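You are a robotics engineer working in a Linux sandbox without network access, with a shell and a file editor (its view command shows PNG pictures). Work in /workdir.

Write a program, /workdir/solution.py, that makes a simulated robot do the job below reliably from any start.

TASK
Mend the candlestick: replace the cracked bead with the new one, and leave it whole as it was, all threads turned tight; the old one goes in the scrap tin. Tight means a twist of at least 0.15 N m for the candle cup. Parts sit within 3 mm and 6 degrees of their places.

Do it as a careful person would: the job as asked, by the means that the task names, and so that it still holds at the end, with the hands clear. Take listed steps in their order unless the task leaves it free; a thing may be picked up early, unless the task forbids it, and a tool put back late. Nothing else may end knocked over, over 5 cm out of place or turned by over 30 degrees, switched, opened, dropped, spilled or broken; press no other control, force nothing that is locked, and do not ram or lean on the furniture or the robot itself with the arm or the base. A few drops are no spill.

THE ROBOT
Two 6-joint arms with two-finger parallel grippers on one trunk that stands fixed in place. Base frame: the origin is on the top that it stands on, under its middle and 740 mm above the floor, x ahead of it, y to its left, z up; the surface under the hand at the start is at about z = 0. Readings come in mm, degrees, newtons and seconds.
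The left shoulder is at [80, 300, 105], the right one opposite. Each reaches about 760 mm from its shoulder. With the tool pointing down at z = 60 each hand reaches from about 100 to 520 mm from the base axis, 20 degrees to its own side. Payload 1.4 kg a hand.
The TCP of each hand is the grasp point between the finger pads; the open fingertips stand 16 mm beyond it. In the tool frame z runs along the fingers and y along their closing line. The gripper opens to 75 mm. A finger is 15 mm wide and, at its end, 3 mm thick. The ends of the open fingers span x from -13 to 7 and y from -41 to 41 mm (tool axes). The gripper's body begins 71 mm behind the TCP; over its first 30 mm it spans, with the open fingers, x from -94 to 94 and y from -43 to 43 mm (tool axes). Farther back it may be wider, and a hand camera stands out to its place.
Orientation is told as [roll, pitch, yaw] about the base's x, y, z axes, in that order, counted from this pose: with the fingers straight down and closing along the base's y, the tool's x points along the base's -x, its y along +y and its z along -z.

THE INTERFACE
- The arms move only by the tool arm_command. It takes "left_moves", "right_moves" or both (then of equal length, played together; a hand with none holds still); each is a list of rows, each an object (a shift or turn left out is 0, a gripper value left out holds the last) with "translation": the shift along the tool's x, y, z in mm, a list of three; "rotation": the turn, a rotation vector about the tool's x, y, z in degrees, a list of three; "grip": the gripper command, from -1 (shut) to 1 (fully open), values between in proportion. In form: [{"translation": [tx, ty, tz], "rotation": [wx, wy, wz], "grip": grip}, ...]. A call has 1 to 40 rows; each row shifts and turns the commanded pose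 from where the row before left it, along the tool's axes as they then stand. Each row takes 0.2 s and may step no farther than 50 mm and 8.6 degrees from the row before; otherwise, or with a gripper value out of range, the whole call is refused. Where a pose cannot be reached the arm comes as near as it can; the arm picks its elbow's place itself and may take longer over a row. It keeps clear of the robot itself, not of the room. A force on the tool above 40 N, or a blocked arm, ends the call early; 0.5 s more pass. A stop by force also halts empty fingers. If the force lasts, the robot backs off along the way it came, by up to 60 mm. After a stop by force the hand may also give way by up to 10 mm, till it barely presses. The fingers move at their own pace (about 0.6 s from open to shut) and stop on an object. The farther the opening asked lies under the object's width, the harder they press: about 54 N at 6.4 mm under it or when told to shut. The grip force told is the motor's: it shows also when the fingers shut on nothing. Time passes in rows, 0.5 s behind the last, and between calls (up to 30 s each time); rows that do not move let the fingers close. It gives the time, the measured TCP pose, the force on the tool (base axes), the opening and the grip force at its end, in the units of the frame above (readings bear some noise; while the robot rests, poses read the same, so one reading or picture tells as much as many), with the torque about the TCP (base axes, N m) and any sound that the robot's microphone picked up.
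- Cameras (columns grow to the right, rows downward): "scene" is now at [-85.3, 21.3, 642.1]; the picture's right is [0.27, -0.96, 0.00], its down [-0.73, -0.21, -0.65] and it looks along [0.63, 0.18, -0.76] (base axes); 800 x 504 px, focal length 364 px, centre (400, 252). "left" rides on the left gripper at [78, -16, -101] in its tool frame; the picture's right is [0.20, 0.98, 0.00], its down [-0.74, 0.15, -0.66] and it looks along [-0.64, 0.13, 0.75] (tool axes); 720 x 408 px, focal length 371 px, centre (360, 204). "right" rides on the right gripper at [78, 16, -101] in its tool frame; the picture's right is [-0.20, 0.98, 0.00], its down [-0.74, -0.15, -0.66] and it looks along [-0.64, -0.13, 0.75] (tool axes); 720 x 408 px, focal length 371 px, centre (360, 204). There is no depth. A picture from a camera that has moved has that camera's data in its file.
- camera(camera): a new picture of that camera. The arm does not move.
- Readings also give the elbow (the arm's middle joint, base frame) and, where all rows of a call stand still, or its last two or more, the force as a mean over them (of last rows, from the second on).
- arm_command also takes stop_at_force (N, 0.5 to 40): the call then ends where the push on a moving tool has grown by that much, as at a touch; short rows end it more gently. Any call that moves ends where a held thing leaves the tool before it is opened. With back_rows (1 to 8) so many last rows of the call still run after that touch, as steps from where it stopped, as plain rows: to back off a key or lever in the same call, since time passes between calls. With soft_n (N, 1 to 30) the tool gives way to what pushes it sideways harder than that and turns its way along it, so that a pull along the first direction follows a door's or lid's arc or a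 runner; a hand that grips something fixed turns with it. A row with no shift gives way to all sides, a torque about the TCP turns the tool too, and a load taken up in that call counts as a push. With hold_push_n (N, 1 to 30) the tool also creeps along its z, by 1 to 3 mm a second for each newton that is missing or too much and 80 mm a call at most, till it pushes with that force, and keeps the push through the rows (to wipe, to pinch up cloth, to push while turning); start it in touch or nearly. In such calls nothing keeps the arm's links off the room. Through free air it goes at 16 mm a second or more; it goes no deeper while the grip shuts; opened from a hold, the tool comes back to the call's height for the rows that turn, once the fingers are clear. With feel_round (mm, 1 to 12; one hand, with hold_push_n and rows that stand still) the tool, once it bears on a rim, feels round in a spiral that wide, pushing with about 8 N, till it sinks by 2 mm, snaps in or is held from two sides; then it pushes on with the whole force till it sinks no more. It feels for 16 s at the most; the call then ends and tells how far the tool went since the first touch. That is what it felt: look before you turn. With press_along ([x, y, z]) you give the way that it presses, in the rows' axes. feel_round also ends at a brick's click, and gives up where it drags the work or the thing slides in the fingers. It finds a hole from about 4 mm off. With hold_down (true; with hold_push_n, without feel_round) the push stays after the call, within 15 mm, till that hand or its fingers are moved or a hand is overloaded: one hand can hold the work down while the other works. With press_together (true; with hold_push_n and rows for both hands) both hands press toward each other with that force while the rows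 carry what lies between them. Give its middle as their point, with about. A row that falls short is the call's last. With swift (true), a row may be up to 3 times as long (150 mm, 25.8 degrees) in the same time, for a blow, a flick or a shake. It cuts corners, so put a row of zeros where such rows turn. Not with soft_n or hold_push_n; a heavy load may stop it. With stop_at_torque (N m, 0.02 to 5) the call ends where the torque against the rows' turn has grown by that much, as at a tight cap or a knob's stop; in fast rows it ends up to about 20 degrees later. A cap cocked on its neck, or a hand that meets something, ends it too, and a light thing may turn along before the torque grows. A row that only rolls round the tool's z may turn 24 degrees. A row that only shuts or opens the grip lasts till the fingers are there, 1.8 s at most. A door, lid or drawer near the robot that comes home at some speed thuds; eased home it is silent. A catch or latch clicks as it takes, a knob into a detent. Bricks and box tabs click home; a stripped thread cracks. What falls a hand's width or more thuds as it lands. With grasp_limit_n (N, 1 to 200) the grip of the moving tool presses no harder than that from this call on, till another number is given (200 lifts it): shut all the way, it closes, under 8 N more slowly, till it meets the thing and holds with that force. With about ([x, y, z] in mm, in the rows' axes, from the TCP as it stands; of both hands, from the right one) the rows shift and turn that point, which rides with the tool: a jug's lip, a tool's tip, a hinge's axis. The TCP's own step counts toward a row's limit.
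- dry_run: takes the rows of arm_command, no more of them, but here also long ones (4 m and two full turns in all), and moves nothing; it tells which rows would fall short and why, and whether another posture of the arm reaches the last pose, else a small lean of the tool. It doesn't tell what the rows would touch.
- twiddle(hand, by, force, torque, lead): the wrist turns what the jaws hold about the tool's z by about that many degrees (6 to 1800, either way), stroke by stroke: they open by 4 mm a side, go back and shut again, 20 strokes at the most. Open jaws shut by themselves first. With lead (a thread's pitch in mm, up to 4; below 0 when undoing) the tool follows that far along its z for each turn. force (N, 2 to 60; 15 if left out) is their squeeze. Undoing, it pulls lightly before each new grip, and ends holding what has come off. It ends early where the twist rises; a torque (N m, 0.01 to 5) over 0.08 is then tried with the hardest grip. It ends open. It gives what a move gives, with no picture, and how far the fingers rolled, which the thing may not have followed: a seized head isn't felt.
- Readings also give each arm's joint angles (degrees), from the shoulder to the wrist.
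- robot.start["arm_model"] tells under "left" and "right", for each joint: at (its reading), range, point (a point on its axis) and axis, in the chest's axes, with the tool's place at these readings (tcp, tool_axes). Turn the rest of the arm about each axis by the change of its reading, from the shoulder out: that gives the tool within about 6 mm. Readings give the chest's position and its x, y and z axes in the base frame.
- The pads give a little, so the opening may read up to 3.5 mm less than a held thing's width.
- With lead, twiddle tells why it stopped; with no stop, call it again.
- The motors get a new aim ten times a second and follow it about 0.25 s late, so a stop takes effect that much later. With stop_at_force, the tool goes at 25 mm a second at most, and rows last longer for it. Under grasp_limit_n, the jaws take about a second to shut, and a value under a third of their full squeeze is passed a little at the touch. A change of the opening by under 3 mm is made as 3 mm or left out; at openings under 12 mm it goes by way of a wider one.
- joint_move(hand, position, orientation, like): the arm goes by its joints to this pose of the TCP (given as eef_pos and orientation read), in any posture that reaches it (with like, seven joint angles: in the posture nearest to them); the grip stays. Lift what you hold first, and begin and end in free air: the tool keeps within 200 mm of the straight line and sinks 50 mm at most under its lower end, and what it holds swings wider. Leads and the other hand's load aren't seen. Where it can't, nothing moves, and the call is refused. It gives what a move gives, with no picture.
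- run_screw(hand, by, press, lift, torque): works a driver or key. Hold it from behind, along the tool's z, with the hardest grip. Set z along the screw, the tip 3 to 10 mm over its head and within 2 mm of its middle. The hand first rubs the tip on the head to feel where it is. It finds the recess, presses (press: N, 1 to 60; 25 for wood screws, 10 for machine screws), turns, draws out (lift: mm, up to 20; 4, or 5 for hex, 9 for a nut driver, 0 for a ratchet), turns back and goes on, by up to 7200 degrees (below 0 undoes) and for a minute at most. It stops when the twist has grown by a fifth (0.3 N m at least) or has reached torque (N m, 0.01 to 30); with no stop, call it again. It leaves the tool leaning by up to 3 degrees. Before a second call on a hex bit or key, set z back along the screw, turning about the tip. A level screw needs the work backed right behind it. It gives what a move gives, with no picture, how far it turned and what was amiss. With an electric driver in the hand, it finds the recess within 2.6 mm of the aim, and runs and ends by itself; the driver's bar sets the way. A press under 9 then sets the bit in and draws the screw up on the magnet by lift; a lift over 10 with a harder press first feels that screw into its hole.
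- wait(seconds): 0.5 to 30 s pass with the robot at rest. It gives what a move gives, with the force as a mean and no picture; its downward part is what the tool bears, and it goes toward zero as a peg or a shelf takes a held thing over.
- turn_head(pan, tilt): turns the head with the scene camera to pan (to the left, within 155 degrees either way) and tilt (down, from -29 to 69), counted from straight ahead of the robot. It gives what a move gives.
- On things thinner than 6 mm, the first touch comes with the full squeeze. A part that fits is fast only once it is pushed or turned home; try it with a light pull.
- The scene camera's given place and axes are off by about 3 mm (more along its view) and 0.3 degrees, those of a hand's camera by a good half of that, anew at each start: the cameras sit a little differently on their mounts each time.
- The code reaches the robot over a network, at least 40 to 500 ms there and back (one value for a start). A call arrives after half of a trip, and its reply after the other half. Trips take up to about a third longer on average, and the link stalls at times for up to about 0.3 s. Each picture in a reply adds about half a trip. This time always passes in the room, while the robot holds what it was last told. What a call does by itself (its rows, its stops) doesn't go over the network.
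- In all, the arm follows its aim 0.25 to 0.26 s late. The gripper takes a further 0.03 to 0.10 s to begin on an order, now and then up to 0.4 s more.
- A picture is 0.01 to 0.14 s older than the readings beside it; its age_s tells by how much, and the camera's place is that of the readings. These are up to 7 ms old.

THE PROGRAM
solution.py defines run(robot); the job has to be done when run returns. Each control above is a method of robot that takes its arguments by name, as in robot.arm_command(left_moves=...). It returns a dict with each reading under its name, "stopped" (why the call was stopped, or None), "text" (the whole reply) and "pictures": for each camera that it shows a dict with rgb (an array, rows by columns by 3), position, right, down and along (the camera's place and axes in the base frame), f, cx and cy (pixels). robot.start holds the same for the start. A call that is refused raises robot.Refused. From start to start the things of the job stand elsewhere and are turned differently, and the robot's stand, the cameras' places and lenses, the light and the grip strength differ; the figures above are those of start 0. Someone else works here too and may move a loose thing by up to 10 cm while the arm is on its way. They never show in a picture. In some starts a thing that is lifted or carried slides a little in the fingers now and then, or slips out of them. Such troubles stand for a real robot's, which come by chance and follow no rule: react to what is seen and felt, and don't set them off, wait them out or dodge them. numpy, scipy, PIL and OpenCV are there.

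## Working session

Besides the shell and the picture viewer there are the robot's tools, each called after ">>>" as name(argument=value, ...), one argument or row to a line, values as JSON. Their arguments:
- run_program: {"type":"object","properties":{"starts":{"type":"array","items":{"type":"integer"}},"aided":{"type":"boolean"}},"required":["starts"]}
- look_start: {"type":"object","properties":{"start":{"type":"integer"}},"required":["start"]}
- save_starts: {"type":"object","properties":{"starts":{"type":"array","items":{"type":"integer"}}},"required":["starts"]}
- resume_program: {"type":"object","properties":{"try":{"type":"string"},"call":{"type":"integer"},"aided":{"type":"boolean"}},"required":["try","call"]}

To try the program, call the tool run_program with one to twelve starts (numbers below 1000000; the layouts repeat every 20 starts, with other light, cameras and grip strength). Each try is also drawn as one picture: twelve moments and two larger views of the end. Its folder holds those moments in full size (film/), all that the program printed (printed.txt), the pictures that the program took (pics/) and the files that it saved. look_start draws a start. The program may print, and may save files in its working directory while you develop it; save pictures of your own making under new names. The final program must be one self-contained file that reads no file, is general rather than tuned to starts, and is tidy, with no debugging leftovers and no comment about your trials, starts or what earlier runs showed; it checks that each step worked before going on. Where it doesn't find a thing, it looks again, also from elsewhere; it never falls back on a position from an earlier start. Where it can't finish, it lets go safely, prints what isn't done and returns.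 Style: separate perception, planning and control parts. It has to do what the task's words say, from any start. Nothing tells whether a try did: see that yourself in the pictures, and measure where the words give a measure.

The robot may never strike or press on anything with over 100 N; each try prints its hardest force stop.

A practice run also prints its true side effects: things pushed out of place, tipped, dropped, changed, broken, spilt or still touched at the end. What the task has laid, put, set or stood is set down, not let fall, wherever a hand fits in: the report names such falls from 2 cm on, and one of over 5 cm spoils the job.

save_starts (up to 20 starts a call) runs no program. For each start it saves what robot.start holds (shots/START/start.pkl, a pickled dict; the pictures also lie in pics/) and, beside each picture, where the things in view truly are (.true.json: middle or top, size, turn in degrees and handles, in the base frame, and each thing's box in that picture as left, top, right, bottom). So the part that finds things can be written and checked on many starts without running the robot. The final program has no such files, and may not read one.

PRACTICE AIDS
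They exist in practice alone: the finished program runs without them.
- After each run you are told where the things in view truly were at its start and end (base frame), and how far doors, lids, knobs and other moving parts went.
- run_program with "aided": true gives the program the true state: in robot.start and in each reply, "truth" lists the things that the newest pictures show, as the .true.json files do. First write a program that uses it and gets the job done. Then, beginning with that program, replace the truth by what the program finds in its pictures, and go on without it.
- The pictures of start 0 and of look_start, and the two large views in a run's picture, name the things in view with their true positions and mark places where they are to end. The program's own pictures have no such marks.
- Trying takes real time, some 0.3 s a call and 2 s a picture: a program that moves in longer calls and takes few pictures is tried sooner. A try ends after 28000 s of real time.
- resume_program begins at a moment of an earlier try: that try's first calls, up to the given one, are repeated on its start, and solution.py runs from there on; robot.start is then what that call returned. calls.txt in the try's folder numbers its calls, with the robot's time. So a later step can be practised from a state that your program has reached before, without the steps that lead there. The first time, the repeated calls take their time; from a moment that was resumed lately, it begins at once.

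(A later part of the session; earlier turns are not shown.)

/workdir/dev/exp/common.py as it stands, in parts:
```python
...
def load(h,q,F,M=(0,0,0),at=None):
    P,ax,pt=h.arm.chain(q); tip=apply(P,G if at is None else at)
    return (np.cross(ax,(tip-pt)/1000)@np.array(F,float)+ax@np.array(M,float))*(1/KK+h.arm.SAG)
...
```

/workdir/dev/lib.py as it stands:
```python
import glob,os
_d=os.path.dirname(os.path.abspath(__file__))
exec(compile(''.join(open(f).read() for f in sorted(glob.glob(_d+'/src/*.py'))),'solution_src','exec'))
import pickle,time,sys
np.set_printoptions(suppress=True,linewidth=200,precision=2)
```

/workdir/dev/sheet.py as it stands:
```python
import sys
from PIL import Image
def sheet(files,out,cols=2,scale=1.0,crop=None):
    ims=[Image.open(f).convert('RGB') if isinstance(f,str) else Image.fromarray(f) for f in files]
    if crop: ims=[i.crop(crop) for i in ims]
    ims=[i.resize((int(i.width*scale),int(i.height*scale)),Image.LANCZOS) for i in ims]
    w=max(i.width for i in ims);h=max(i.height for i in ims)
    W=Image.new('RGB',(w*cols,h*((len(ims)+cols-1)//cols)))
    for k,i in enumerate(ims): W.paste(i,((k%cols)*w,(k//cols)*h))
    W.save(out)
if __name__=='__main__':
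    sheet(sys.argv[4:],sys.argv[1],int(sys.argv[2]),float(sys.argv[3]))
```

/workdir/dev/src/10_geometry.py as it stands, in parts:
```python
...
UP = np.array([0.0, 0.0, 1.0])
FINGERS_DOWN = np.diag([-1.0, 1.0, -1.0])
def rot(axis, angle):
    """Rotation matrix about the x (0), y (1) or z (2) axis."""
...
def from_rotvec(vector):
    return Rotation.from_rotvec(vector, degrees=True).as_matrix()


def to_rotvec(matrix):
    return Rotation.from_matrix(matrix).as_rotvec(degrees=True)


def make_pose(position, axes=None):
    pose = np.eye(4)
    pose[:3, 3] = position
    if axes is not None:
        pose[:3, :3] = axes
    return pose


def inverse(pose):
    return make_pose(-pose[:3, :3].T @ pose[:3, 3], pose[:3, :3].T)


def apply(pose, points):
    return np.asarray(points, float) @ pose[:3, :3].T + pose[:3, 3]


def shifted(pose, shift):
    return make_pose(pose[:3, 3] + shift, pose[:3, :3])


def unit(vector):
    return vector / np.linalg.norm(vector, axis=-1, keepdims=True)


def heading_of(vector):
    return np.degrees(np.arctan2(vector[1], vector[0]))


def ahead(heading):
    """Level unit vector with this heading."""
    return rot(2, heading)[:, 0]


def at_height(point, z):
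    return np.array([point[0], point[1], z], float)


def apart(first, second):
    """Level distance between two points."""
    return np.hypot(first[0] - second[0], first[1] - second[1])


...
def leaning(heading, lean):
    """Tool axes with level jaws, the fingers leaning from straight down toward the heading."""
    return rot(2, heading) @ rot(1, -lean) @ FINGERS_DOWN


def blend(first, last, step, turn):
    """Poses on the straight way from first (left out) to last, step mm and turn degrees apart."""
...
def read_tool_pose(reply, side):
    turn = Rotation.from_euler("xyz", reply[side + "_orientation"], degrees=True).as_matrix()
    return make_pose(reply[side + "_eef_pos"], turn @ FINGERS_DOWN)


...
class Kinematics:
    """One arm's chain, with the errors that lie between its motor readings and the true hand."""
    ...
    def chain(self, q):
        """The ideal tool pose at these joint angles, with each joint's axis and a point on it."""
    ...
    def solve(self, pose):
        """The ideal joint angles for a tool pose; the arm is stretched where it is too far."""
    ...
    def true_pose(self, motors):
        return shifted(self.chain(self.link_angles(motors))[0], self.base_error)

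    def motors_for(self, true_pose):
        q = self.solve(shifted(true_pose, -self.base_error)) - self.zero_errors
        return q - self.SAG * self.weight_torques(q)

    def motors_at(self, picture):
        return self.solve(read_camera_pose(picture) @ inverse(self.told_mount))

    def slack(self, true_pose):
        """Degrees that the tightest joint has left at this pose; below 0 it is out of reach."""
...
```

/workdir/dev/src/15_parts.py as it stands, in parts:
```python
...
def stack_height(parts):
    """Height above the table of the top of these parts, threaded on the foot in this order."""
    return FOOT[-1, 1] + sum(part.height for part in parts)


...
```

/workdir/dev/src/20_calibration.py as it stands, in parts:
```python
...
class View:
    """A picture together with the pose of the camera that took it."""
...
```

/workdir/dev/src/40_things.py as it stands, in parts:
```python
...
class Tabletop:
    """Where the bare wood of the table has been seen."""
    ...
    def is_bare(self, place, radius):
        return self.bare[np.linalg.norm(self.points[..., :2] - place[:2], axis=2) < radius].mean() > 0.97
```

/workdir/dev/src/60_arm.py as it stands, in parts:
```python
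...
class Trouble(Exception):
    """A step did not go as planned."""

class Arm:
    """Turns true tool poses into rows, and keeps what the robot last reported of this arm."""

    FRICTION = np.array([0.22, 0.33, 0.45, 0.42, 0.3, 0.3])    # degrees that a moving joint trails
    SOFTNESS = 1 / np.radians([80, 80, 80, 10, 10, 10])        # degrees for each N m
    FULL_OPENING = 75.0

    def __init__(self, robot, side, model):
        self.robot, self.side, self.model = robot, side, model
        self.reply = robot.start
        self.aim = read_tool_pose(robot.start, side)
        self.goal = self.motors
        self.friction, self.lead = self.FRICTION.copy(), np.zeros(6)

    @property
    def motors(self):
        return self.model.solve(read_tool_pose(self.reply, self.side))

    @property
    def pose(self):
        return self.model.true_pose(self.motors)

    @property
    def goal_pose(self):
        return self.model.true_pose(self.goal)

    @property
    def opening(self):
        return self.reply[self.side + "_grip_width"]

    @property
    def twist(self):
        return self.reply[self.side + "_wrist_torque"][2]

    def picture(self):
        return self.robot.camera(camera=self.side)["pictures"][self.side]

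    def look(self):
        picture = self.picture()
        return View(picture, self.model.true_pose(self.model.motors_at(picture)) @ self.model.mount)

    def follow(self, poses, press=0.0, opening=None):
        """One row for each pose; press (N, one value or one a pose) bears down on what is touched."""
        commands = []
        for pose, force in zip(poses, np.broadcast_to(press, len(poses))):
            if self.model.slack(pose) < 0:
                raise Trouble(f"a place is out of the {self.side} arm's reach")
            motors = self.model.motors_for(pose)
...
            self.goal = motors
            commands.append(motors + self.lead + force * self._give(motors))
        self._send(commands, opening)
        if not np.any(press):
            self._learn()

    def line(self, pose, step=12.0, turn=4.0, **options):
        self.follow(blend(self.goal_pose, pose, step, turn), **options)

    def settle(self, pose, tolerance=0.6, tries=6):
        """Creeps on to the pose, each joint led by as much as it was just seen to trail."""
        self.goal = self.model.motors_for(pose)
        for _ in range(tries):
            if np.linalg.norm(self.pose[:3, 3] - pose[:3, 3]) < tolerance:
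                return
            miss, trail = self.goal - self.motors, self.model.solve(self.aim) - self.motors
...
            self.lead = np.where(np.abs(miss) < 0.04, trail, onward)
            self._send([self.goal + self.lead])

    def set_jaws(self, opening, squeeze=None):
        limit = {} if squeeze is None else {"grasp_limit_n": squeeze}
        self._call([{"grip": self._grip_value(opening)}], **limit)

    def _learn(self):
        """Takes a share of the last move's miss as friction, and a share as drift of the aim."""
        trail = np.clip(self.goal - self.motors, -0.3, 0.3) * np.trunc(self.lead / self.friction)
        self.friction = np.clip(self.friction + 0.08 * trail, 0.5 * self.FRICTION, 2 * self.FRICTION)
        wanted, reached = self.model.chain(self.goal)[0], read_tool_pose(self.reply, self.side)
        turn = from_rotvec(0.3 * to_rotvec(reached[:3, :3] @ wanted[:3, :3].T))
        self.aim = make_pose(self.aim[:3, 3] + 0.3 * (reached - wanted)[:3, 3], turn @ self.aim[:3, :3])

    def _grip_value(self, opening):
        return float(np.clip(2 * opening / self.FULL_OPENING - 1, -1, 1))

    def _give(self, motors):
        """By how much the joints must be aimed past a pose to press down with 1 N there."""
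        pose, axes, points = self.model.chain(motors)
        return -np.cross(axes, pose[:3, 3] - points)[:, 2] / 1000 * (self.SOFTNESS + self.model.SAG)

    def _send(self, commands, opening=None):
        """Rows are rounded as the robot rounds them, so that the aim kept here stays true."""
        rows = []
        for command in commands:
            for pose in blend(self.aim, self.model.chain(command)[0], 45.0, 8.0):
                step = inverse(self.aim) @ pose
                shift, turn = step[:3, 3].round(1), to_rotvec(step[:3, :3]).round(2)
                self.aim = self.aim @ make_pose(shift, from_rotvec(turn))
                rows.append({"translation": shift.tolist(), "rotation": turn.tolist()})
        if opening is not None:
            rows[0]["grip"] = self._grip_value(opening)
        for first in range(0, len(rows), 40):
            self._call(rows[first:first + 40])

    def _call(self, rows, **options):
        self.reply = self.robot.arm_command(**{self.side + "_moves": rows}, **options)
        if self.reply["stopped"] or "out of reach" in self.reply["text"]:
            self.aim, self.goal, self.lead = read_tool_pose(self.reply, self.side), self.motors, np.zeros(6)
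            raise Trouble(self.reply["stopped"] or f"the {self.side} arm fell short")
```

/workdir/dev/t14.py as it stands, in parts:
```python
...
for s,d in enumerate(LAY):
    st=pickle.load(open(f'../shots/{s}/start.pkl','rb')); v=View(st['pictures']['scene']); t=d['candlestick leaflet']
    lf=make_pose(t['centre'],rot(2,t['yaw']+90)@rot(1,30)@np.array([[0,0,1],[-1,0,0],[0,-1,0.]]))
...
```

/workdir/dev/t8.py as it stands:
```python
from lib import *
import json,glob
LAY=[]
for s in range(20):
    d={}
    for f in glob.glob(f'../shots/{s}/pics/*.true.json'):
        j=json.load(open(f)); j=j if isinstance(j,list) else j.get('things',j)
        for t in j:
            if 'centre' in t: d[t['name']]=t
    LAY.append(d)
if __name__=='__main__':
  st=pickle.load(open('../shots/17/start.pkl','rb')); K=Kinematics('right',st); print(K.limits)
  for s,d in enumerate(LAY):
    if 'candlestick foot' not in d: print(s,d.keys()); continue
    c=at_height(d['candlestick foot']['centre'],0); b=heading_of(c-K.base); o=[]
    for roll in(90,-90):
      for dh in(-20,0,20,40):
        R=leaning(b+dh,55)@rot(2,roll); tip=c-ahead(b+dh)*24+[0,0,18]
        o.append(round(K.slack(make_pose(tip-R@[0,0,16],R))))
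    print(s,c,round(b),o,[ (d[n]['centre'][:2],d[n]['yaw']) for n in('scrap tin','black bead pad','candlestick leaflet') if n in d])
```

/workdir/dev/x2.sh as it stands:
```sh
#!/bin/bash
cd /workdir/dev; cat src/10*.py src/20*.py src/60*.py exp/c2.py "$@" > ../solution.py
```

View /tmp/a.png

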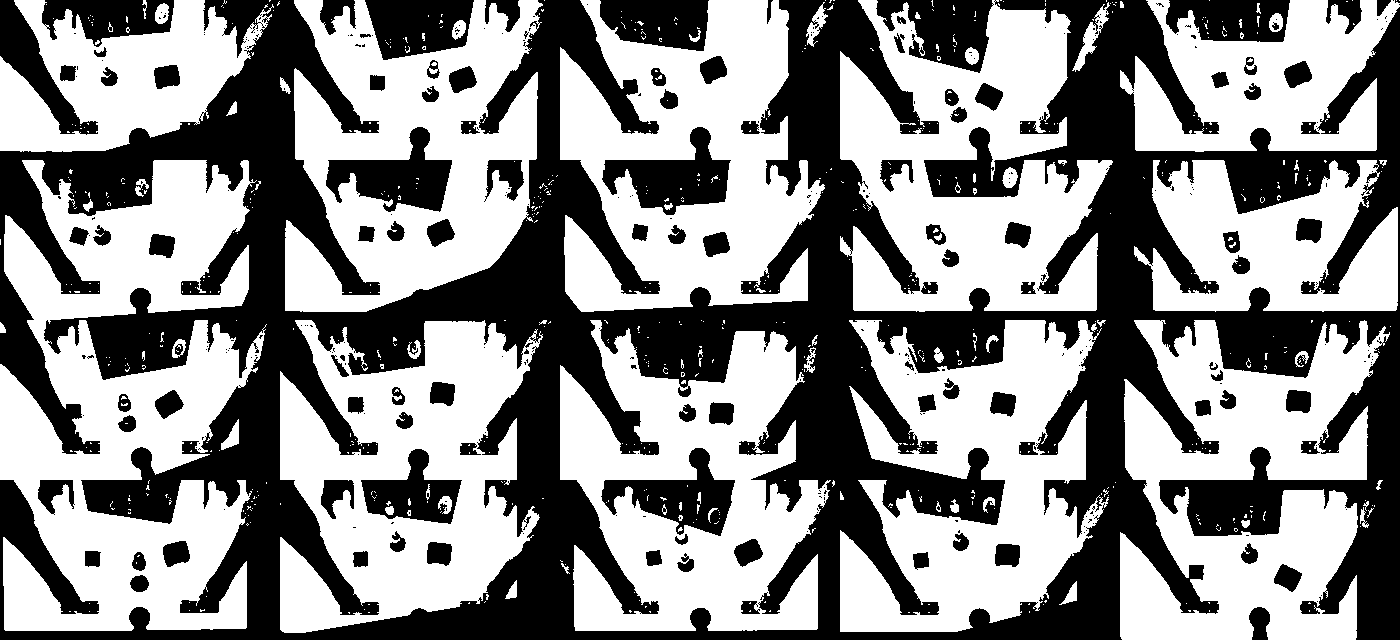

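```bash
cd /workdir/dev; cat > src/50_planning.py <<'E'
# ======================================================================================
# Planning: what stands where, and poses and routes that keep clear of it.
# ======================================================================================

GRASP_DEPTH = 7.0                                 # from the TCP toward the fingertips to a part's axis
FINGER_SPHERES = np.array([                       # tool x, distance from the pad, tool z, radius
    (-1, 1, 11, 5), (-10, 2, 2, 6), (1, 2, -1, 6), (-21, 4, -14, 9), (-3, 4, -16, 9), (-33, 8, -34, 12),
    (-16, 9, -33, 12), (0, 9, -33, 12), (-4, 17, -53, 15), (-30, 15, -54, 14), (-56, 10, -56, 11),
    (-80, 6, -59, 10)], float)
HAND_SPHERES = np.array([(x, y, -83, 14) for x in (-82, -44, -5) for y in (-34, -11, 11, 34)]
                        + [(-44, 0, -112, 36), (-44, 0, -160, 42), (20, 0, -104, 20), (50, 0, -106, 20)], float)
CAMERA_SPHERE = np.array([85.7, -17.6, -110, 26])
ROBOT_POSTS = [(0, 0, 50, 650), (60, 300, 60, 110), (60, -300, 60, 110)]


@dataclass
class Layout:
    """What the robot knows of the table. Places are the middles of undersides."""

    leaflet: np.ndarray
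    tabletop: Tabletop
    threaded: list
    loose: dict
    stick: np.ndarray = None
    tin: np.ndarray = None
    pad: np.ndarray = None

    def posts(self, without=()):
        """The obstacles as upright cylinders: rows of x, y, radius and top."""
        posts = list(ROBOT_POSTS)
        if self.stick is not None:
            tiers = [(47, 7), (36, 14), (25, 20)]
            if "stack" not in without:
                tiers += [(14, stack_height([])), (ROD_RADIUS, ROD_TOP)]
                tiers += [(part.radius, stack_height(self.threaded[:n + 1])) for n, part in enumerate(self.threaded)]
            posts += [(*self.stick[:2], *tier) for tier in tiers]
        if self.tin is not None and "tin" not in without:
            posts.append((*self.tin[:2], 72, 28))
        if self.pad is not None:
            posts.append((*self.pad[:2], 64, 8))
        if "table" not in without:
            posts.append((0, 0, 2000, 0))
        return np.array(posts + [(*place[:2], part.radius, place[2] + part.height)
                                 for part, place in self.loose.items() if part not in without], float)


def arm_spheres(arm, pose, opening):
    """The hand, what it holds and the forearm, as rows of x, y, z and radius."""
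    pieces = [HAND_SPHERES, [CAMERA_SPHERE * (1, arm.model.sign, 1, 1)]]
    pieces += [(FINGER_SPHERES + (0, opening / 2, 0, 0)) * (1, side, 1, 1) for side in (-1, 1)]
    if arm.held:
        radius, height = arm.held.radius - 6, arm.held.height
        rims = [ahead(angle) * radius + z * UP for angle in range(0, 360, 45) for z in (6, height / 2, height - 6)]
        pieces.append(np.c_[apply(arm.hold, rims), np.full(len(rims), 6)])
    spheres = np.vstack(pieces)
    spheres[:, :3] = apply(pose, spheres[:, :3])
    elbow, hinge = arm.model.chain(arm.model.motors_for(pose))[2][2:4]
    return np.vstack([spheres, np.c_[np.linspace(elbow, hinge, 6), np.full(6, 42)]])


def upright_grip(part):
    """The pose of a part in the tool's frame, when it is taken as planned."""
    axes = leaning(0, part.lean)
    return inverse(make_pose(part.grip_height * UP - GRASP_DEPTH * axes[:, 2], axes))


def carrying(hold, place, heading):
    """The tool pose that puts a part, held in this way, upright at this place."""
    return make_pose(place, rot(2, heading)) @ inverse(hold)


def backed_off(pose, back, up):
    return shifted(pose, up * UP - back * ahead(heading_of(pose[:3, 2])))


class Planner:
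    """Chooses poses and routes for one arm."""

    OTHER_ARM_MARGIN = 25.0

    def __init__(self, arm, other, layout):
        self.arm, self.other, self.layout = arm, other, layout
        self.model = arm.model

    def bearing(self, place):
        return heading_of(place - self.model.base)

    def room(self, poses, opening, without=()):
        """The least gap (mm) between the arm at these poses and anything else; -inf out of reach."""
        if min(self.model.slack(pose) for pose in poses) < 2:
            return -np.inf
        spheres = np.vstack([arm_spheres(self.arm, pose, opening) for pose in poses])
        centres, posts = spheres[:, None, :3], self.layout.posts(without)
        aside = np.linalg.norm(centres[..., :2] - posts[:, :2], axis=2) - posts[:, 2]
        to_posts = np.hypot(np.maximum(aside, 0), np.maximum(centres[..., 2] - posts[:, 3], 0)).min(axis=1)
        local = apply(inverse(self.layout.leaflet), spheres[:, :3])
        outside = np.c_[np.abs(local[:, :2]) - LEAFLET_HALF_SIZE, -local[:, 2]]
        others = arm_spheres(self.other, self.other.pose, self.other.opening)
        to_other = (np.linalg.norm(centres - others[:, :3], axis=2) - others[:, 3]).min(axis=1)
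        gaps = [to_posts, np.linalg.norm(np.maximum(outside, 0), axis=1), to_other - self.OTHER_ARM_MARGIN]
        return (np.min(gaps, axis=0) - spheres[:, 3]).min()

    def best_heading(self, place, poses_for, opening, without=(), offsets=range(-75, 76, 15), usual=0):
        """The heading, near the arm's own bearing, for which the given poses have the most room."""
        def merit(heading):
            room = self.room(poses_for(heading), opening, without)
            return min(room, 25) - 0.1 * abs(heading - bearing - usual) if room > 2 else -np.inf
        bearing = self.bearing(place)
        merits = {bearing + offset: merit(bearing + offset) for offset in offsets}
        best = max(merits, key=merits.get)
        return best if np.isfinite(merits[best]) else None

    def route(self, goal, opening):
        """Legs, each a list of poses, from where the hand is to the goal; as low as is clear."""
        start = self.arm.goal_pose
        need = min(15, self.room([start], opening) - 1, self.room([goal], opening) - 1)
        for height in (0, 70, 120, 180, 250, 300):
            stops = [self._raised(pose, height) for pose in (start, goal) if pose[2, 3] < height - 5]
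            legs = [self._swing(*ends) for ends in itertools.pairwise([start, *stops, goal])]
            if self.room([pose for leg in legs for pose in leg][:-1] + [goal], opening) >= max(need, 0):
                return legs
        return None

    def _raised(self, pose, height):
        """The pose above this one, leaning more where the arm needs that to get so high."""
        options = [make_pose(at_height(pose[:3, 3], height), pose[:3, :3] @ rot(1, -lean)) for lean in (0, 15, 30)]
        return next((option for option in options if self.model.slack(option) > 3), options[0])

    def _swing(self, first, last):
        """Poses on the way that the joints take evenly, eased at both ends."""
        a, b = self.model.motors_for(first), self.model.motors_for(last)
        count = len(blend(first, last, 20, 4.5)) + 1
        shares = (1 - np.cos(np.pi * np.arange(1, count + 1) / count)) / 2
        return [self.model.true_pose(a + (b - a) * share) for share in shares]

    def look_poses(self, target, distance):
        """Poses, one to each side, from which the camera sees the target beside the fingers."""
        poses = []
        for side in (-1, 1):
            options = []
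            for offset, dip, turn in itertools.product((28, 42, 56, 70, 85, 14, 0), (30, 42), (24, -24)):
                direction = self.bearing(target) + side * offset
                eye = target - distance * (rot(2, direction) @ rot(1, dip))[:, 0]
                axes = leaning(direction - side * turn, 57 - dip)
                options.append(make_pose(eye - axes @ self.model.mount[:3, 3], axes))
            poses += itertools.islice((pose for pose in options if self.room([pose], 75) > 20), 1)
        return sorted(poses, key=lambda pose: np.linalg.norm(pose[:3, 3] - self.arm.pose[:3, 3]))

    def overview_poses(self):
        """Poses from which the camera sees much of the table, from above."""
        poses = [self.high_pose(bearing, 280, 22) for bearing in (5, 40, -30, -60)]
        return [pose for pose in poses if self.room([pose], 75) > 15]

    def high_pose(self, bearing, reach=230, lean=42):
        heading = bearing * self.model.sign
        return make_pose(at_height(self.model.base + reach * ahead(heading), 260), leaning(heading, lean))

    def parking_spot(self, part):
        """A bare place for a part, near the candlestick, that leaves room for all that is to come."""
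        layout = self.layout
        spots = [at_height(self.model.base + reach * ahead(bearing * self.model.sign), 0)
                 for reach in range(260, 470, 25) for bearing in range(-85, 80, 4)]
        for spot in sorted(spots, key=lambda spot: apart(spot, layout.stick)):
            heading = self.bearing(spot)
            pose = carrying(upright_grip(part), spot, heading)
            if (self._leaves_room(spot, part) and layout.tabletop.is_bare(spot, part.radius + 30)
                    and self.room([pose, backed_off(pose, 30, 45)], 2 * part.radius + 22, ["table"]) > 15):
                return spot
        return None

    def _leaves_room(self, spot, part):
        """Whether a part standing there stays out of the lanes by which the hands reach other things."""
        layout = self.layout
        lanes = [(layout.stick, self.model.base, 95), (layout.stick, self.other.model.base, 130)]
        lanes += [(place, self.model.base, other.radius + 42) for other, place in layout.loose.items()]
        for place, base, width in lanes:
            way = unit(at_height(base - place, 0))
            if apart(spot, place + way * np.clip((spot - place) @ way, 0, 160)) < width + part.radius:
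                return False
        return True
E
python - <<'E'
s=open('src/60_arm.py').read()
a=s.index('class Arm:')
s=s[:a]+'''class Arm:
    """Turns true tool poses into rows, and keeps what the robot last reported of this arm."""

    FRICTION = np.array([0.22, 0.33, 0.45, 0.42, 0.3, 0.3])    # degrees that a moving motor trails
    BACKLASH = np.array([0.12, 0, 0, 0, 0, 0])                 # degrees that a link trails its motor
    SOFTNESS = 1 / np.radians([80, 80, 80, 10, 10, 10])        # degrees for each N m
    FULL_OPENING = 75.0

    def __init__(self, robot, side):
        self.robot, self.side, self.model = robot, side, Kinematics(side, robot.start)
        self.reply = robot.start
        self.friction = self.FRICTION + self.BACKLASH
        self.held, self.hold = None, None         # the part in the jaws, and its pose in the tool's frame
        self._start_afresh()

    @property
    def motors(self):
        return self.model.solve(read_tool_pose(self.reply, self.side)) - self._backlash()

    @property
    def pose(self):
        return self.model.true_pose(self.motors)

    @property
    def goal_pose(self):
        return self.model.true_pose(self.goal)

    @property
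    def opening(self):
        return self.reply[self.side + "_grip_width"]

    @property
    def twist(self):
        return self.reply[self.side + "_wrist_torque"][2]

    def snapshot(self):
        """The motors' angles and a picture taken at them."""
        picture = self.robot.camera(camera=self.side)["pictures"][self.side]
        return self.model.motors_at(picture) - self._backlash(), picture

    def look(self):
        motors, picture = self.snapshot()
        return View(picture, self.model.true_pose(motors) @ self.model.mount)

    def follow(self, poses, press=0.0, opening=None):
        """One row for each pose; press (N, one value or one a pose) bears down on what is touched."""
        if min(self.model.slack(pose) for pose in poses) < 0:
            raise Trouble(f"a place is out of the {self.side} arm's reach")
        commands = []
        for pose, force in zip(poses, np.broadcast_to(press, len(poses))):
            motors = self.model.motors_for(pose)
            self.lead = np.clip(self.lead + 3 * (motors - self.goal), -self.friction, self.friction)
            self.goal = motors
            commands.append(motors + self.lead + force * self._give(motors))
        self._send(commands, opening)

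    def move(self, poses, opening=None):
        """A move through free air, whose miss teaches friction and the drift of the aim."""
        self.follow(poses, opening=opening)
        trail = np.clip(self.goal - self.motors, -0.3, 0.3) * np.trunc(self.lead / self.friction)
        self.friction = np.clip(self.friction + 0.05 * trail, 0.6 * self.FRICTION, 2.5 * self.FRICTION)
        wanted, reached = self.model.chain(self.goal)[0], self.model.chain(self.motors)[0]
        turn = from_rotvec(0.3 * to_rotvec(reached[:3, :3] @ wanted[:3, :3].T))
        self.aim = make_pose(self.aim[:3, 3] + 0.3 * (reached - wanted)[:3, 3], turn @ self.aim[:3, :3])

    def line(self, pose, step=10.0):
        self.move(blend(self.goal_pose, pose, step, 4.0))

    def push(self, pose, step, press=0.0):
        """A straight move in touch with something."""
        self.follow(blend(self.goal_pose, pose, step, 4.0), press)

    def settle(self, tolerance, tries=4):
        """Creeps on to the goal, each joint led by as much as it was just seen to trail."""
        for _ in range(tries):
            if np.linalg.norm((self.pose - self.goal_pose)[:3, 3]) < tolerance:
                return
            miss, trail = self.goal - self.motors, self.model.solve(self.aim) - self.motors
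            onward = np.sign(miss) * np.maximum(trail * np.sign(miss), 0.7 * self.friction)
            lead = np.where(np.abs(miss) < 0.08, trail, onward)
            self.lead = np.clip(lead, -self.friction, self.friction)
            self._send([self.goal + lead])

    def set_jaws(self, opening, squeeze=None):
        limit = {} if squeeze is None else {"grasp_limit_n": squeeze}
        self._call([{"grip": self._grip_value(opening)}], **limit)

    def _start_afresh(self):
        self.lead = np.zeros(6)
        self.aim, self.goal = read_tool_pose(self.reply, self.side), self.motors

    def _backlash(self):
        return self.BACKLASH * self.lead / self.friction

    def _grip_value(self, opening):
        return float(np.clip(2 * opening / self.FULL_OPENING - 1, -1, 1))

    def _give(self, motors):
        """By how much the joints must be aimed past a pose to press down with 1 N there."""
        pose, axes, points = self.model.chain(motors)
        return -np.cross(axes, pose[:3, 3] - points)[:, 2] / 1000 * (self.SOFTNESS + self.model.SAG)

    def _send(self, commands, opening=None):
        """Rows are rounded as the robot rounds them, so that the aim kept here stays true."""
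        rows = []
        for command in commands:
            for pose in blend(self.aim, self.model.chain(command)[0], 45.0, 8.0):
                step = inverse(self.aim) @ pose
                shift, turn = step[:3, 3].round(1), to_rotvec(step[:3, :3]).round(2)
                self.aim = self.aim @ make_pose(shift, from_rotvec(turn))
                rows.append({"translation": shift.tolist(), "rotation": turn.tolist()})
        if opening is not None:
            rows[0]["grip"] = self._grip_value(opening)
        for first in range(0, len(rows), 40):
            self._call(rows[first:first + 40])

    def _call(self, rows, **options):
        self.reply = self.robot.arm_command(**{self.side + "_moves": rows}, **options)
        if self.reply["stopped"] or "out of reach" in self.reply["text"]:
            self._start_afresh()
            raise Trouble(self.reply["stopped"] or f"the {self.side} arm fell short")
'''
open('src/60_arm.py','w').write(s)
E
cat > t15.py <<'E'
from t8 import *
from sheet import sheet
class R: pass
def world(s):
    d=LAY[s]; r=R(); r.start=pickle.load(open(f'../shots/{s}/start.pkl','rb')); t=d['candlestick leaflet']
    lf=make_pose(t['centre'],rot(2,t['yaw']+90)@rot(1,30)@np.array([[0,0,1],[-1,0,0],[0,-1,0.]]))
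    L,Rr=Arm(r,'left'),Arm(r,'right'); T=Tabletop(); T.bare[:]=(T.points[...,1]<(535 if s==9 else 605))&(T.points[...,0]<640)&(T.points[...,0]>-50)
    g=lambda n,z=0: at_height(d[n]['centre'],z)
    lay=Layout(lf,T,[OLD_BEAD,*ABOVE_BEAD,CUP],{NEW_BEAD:g('black bead pad',8)},g('candlestick foot'),g('scrap tin'),g('black bead pad'))
    PL,PR=Planner(L,Rr,lay),Planner(Rr,L,lay)
    for p in(PL,PR): put(p.arm,p.high_pose(35))
    return lay,PL,PR
def put(arm,P):
    P=arm.model.chain(arm.model.motors_for(P))[0]
    arm.reply={**arm.reply,arm.side+'_eef_pos':P[:3,3],arm.side+'_orientation':Rotation.from_matrix(P[:3,:3]@FINGERS_DOWN).as_euler('xyz',degrees=True)}; arm._start_afresh()
if __name__=='__main__':
  ims=[]
  for s in range(20):
    lay,PL,PR=world(s); o=[]; t0=time.time()
    def off(P,place,h): return None if h is None else round(h-P.bearing(place))
    def stickh(P,part):
        g=upright_grip(part); z=stack_height(lay.threaded[:-1])
        f=lambda h:[carrying(g,lay.stick+z*UP,h),backed_off(carrying(g,lay.stick+z*UP,h),50,10),carrying(g,lay.stick+190*UP,h)]
        return off(P,lay.stick,P.best_heading(lay.stick,f,2*part.radius+22,['stack']))
    looks=[len(P.look_poses(lay.stick+90*UP,270)) for P in(PL,PR)]
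    for part in [CUP,*ABOVE_BEAD[::-1]]:
        h=stickh(PL,part); sp=PL.parking_spot(part); lay.threaded.pop()
        if sp is not None: lay.loose[part]=sp
        o.append((h,None if sp is None else len(PL.look_poses(sp+10*UP,220))))
    g=upright_grip(NEW_BEAD); p=lay.loose[NEW_BEAD]
    hb=PL.best_heading(p,lambda h:[carrying(g,p,h),backed_off(carrying(g,p,h),30,45)],58,['table',NEW_BEAD])
    print(s,looks,o,'old',stickh(PL,OLD_BEAD),stickh(PR,OLD_BEAD),'new',off(PL,p,hb),len(PL.look_poses(p+10*UP,220)),len(PL.overview_poses()),round(time.time()-t0,1))
    im=np.full((260,380,3),255,np.uint8); px=lambda p:(int((650-p[1])/2.5),int((600-p[0])/2.5))
    for x,y,r,t in lay.posts(['table']): cv2.circle(im,px((x,y)),int(r/2.5),(0,0,0),1)
    cv2.line(im,*[px(apply(lay.leaflet,[x,150,0])) for x in(-210,210)],(255,0,0),2)
    for k,p in enumerate(list(lay.loose.values())[1:]): cv2.putText(im,str(k),px(p+[-10,10,0]),0,.4,(0,0,255))
    cv2.putText(im,str(s),(3,15),0,.5,(0,0,0)); cv2.rectangle(im,(0,0),(379,259),(0,0,0)); ims.append(im)
  sheet(ims,'/tmp/a.png',4)
E
python t15.py
```

```text
0 [2, 2] [(0, 2), (0, 2), (0, 2), (0, 2), (-15, 2), (15, 2)] old 15 0 new 0 2 4 1.7
1 [2, 2] [(0, 2), (0, 2), (0, 2), (0, 2), (0, 2), (0, 2)] old 0 -15 new 15 2 4 1.7
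2 [2, 2] [(0, 2), (0, 2), (0, 2), (30, 2), (30, 2), (-45, 2)] old 45 0 new 30 2 4 3.3
3 [2, 2] [(0, 2), (0, 2), (0, 2), (30, 2), (30, 2), (30, 2)] old -45 0 new None 2 4 2.8
4 [2, 2] [(0, 2), (0, 2), (0, 2), (0, 2), (0, 2), (0, 2)] old 0 0 new 15 2 4 1.1
5 [2, 2] [(0, 2), (0, 2), (0, 2), (0, 2), (15, 2), (15, 2)] old 15 0 new 15 2 4 3.1
6 [2, 2] [(0, 2), (0, 2), (0, 2), (0, 2), (0, 2), (0, 2)] old 0 0 new 0 2 4 1.0
7 [2, 2] [(0, 2), (0, 2), (0, 2), (0, 2), (0, 2), (0, 2)] old 0 -15 new 0 2 4 1.5
8 [2, 2] [(0, 2), (0, 2), (0, 2), (-30, 2), (30, 2), (30, 2)] old 30 0 new 0 2 4 0.8
9 [2, 2] [(0, 2), (0, 2), (0, 2), (15, 2), (30, 2), (30, 2)] old 30 0 new 0 2 4 1.0
10 [2, 2] [(0, 2), (0, 2), (0, 2), (15, 2), (15, 2), (-30, 2)] old -30 0 new 30 2 4 1.5
11 [2, 2] [(0, 2), (0, 2), (0, 2), (-15, 2), (15, 2), (-30, 2)] old 15 0 new 30 2 4 2.0
12 [2, 2] [(0, 2), (0, 2), (0, 2), (0, 2), (0, 2), (-15, 2)] old -15 -15 new None 2 4 1.6
13 [2, 2] [(0, 2), (0, 2), (0, 2), (0, 2), (0, 2), (0, 2)] old 15 0 new 30 2 4 1.5
14 [2, 2] [(0, 2), (0, 2), (0, 2), (0, 2), (15, 2), (15, 2)] old 15 0 new 30 2 4 1.3
15 [2, 2] [(0, 2), (0, 2), (0, 2), (0, 2), (0, 2), (0, 2)] old 0 0 new 15 2 4 2.3
16 [2, 2] [(0, 2), (0, 2), (0, 2), (0, 2), (0, 2), (0, 2)] old 0 -15 new 15 2 4 2.2
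17 [2, 2] [(0, 2), (0, 2), (0, 2), (0, 2), (0, 2), (0, 2)] old 0 0 new 15 2 4 1.5
18 [2, 2] [(0, 2), (0, 2), (0, 2), (0, 2), (0, 2), (0, 2)] old 0 0 new 15 2 4 1.3
19 [2, 2] [(0, 2), (0, 2), (0, 2), (0, 2), (0, 2), (0, 2)] old 0 -30 new -45 2 4 2.0
```

View /tmp/a.png

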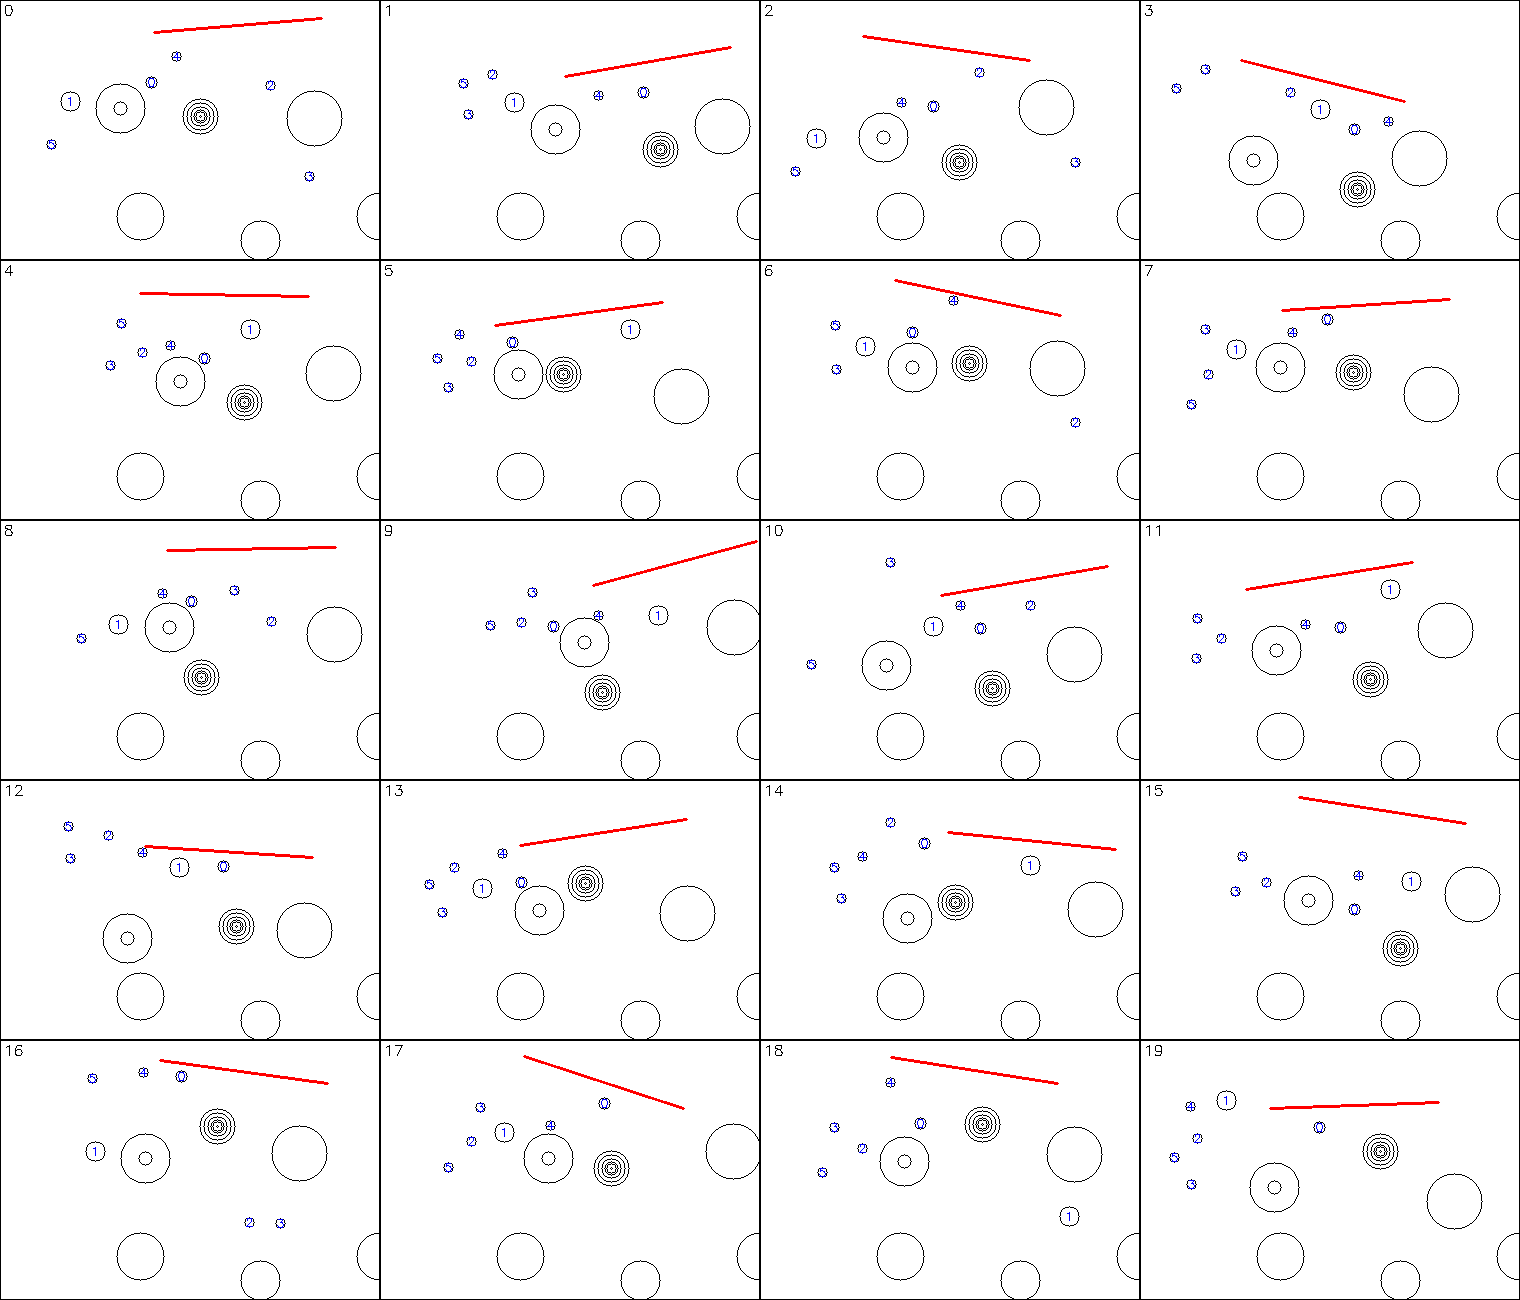

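```bash
cd /workdir/dev; cat > exp/c2.py <<'E'
import pickle,time
np.set_printoptions(suppress=True,linewidth=200,precision=2)
CAL17={'left':[-0.05,0.22,0.08,0.77,0.81,-1.29,-7.47+8.9,-6.15+1.65,-4.11+6.9,1.52,-0.86,0.1,0.03,0.17,0.08],'right':[0.37,0.73,-0.15,0.7,0.78,-1.69,-6.99+8.9,-1.7+1.65,-3.05+6.9,-1.25,0.78,2.,-0.03,0.09,0.15]}
def setup(robot,errors=CAL17,start=17):
    H={s:Arm(robot,s) for s in('left','right')}
    for s,h in H.items():
        e=np.array(errors[s]); a=h.model; a.zero_errors,a.base_error=e[:6],e[6:9]; a.mount=a.told_mount@make_pose(e[9:12],from_rotvec(e[12:]))
    return H
E
cat > exp/e17.py <<'E'
def run(robot):
    H=setup(robot); L=H['left']
    L.line(make_pose([330,420,150],leaning(25,40)),20)
    for lean in(45,56,62,68):
        P=make_pose([340,430,70],leaning(25,lean)); L.line(P); L.line(shifted(P,[0,0,-5]),2); o=[]
        for z in range(62,-10,-3):
            L.push(make_pose([340,430,z],leaning(25,lean)),1.5); p=L.pose; cam=apply(p,[85.7,-17.6,-110])
            o.append((z,round(p[2,3],1),round(cam[2],1),round(np.degrees(np.arccos(-p[2,2])),1),L.reply['left_wrist_force'][2]))
            if p[2,3]-z>5: break
        print(lean,*[tuple(map(float,x)) for x in o[-7:]]); L.line(P)
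E
./x2.sh exp/e17.py
```

```text
(no output)
```

>>> run_program(
  starts=[17],
  aided=true,
)

```text
start 17: the program ran to its end; ended at 86 s after 63 calls; force stops 0; side effects: none; picture: runs/024_start17/film.png
truly, at the start (base frame, mm): candlestick foot middle [280.0, 71.0, 85.0], turned -61.0 degrees; new bead middle [303.0, 229.0, 22.0], turned -80.0 degrees; silver collar middle [280.0, 71.0, 70.0], turned -61.0 degrees; silver baluster middle [280.0, 71.0, 96.0], turned -61.0 degrees; silver collar middle [280.0, 71.0, 122.0], turned -61.0 degrees; drip pan middle [280.0, 71.0, 155.0], turned -61.0 degrees; candle cup middle [280.0, 71.0, 180.0], turned -61.0 degrees; cracked bead middle [280.0, 71.0, 50.0], turned -61.0 degrees; stick tin top [322.0, -234.0, 4.0], turned -65.0 degrees; scrap tin middle [322.0, -234.0, 14.0], turned -65.0 degrees; black bead pad middle [303.0, 229.0, 4.0], turned -80.0 degrees; candlestick leaflet middle [566.0, 67.0, 133.0], turned -108.0 degrees
truly, at the end (base frame, mm): candlestick foot middle [280.0, 71.0, 85.0], turned -61.0 degrees; new bead middle [303.0, 229.0, 22.0], turned -80.0 degrees; silver collar middle [280.0, 71.0, 70.0], turned -61.0 degrees; silver baluster middle [280.0, 71.0, 96.0], turned -61.0 degrees; silver collar middle [280.0, 71.0, 122.0], turned -61.0 degrees; drip pan middle [280.0, 71.0, 155.0], turned -61.0 degrees; candle cup middle [280.0, 71.0, 180.0], turned -61.0 degrees; cracked bead middle [280.0, 71.0, 50.0], turned -61.0 degrees; stick tin top [322.0, -234.0, 4.0], turned -65.0 degrees; scrap tin middle [322.0, -234.0, 14.0], turned -65.0 degrees; black bead pad middle [303.0, 229.0, 4.0], turned -80.0 degrees; candlestick leaflet middle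 [566.0, 67.0, 133.0], turned -108.0 degrees
45 (26.0, 26.1, 43.7, 44.8, 1.3) (23.0, 23.4, 41.1, 44.8, 0.9) (20.0, 20.3, 37.9, 44.8, 1.4) (17.0, 17.4, 35.2, 44.7, 1.0) (14.0, 15.2, 32.8, 44.8, 5.7) (11.0, 14.7, 31.6, 45.1, 11.5) (8.0, 14.8, 31.2, 45.3, 8.5)
56 (35.0, 36.1, 26.9, 55.8, 1.6) (32.0, 33.2, 24.3, 55.7, 1.3) (29.0, 30.1, 21.2, 55.7, 2.2) (26.0, 26.5, 17.3, 55.8, 0.8) (23.0, 24.7, 15.8, 55.7, 7.0) (20.0, 24.4, 15.5, 55.7, 15.7) (17.0, 24.0, 15.1, 55.7, 21.1)
62 (53.0, 52.5, 28.3, 62.1, 1.2) (50.0, 49.7, 25.5, 62.1, 1.0) (47.0, 46.6, 22.5, 62.1, 2.1) (44.0, 43.6, 19.6, 62.0, 1.4) (41.0, 41.1, 16.9, 62.1, 2.9) (38.0, 40.7, 16.5, 62.1, 9.3) (35.0, 40.4, 16.2, 62.1, 17.8)
68 (62.0, 61.0, 22.8, 68.0, 1.6) (59.0, 59.3, 20.9, 68.1, 3.4) (56.0, 55.9, 17.5, 68.1, -0.4) (53.0, 55.5, 17.1, 68.1, 9.4) (50.0, 55.1, 16.7, 68.1, 20.2)
```

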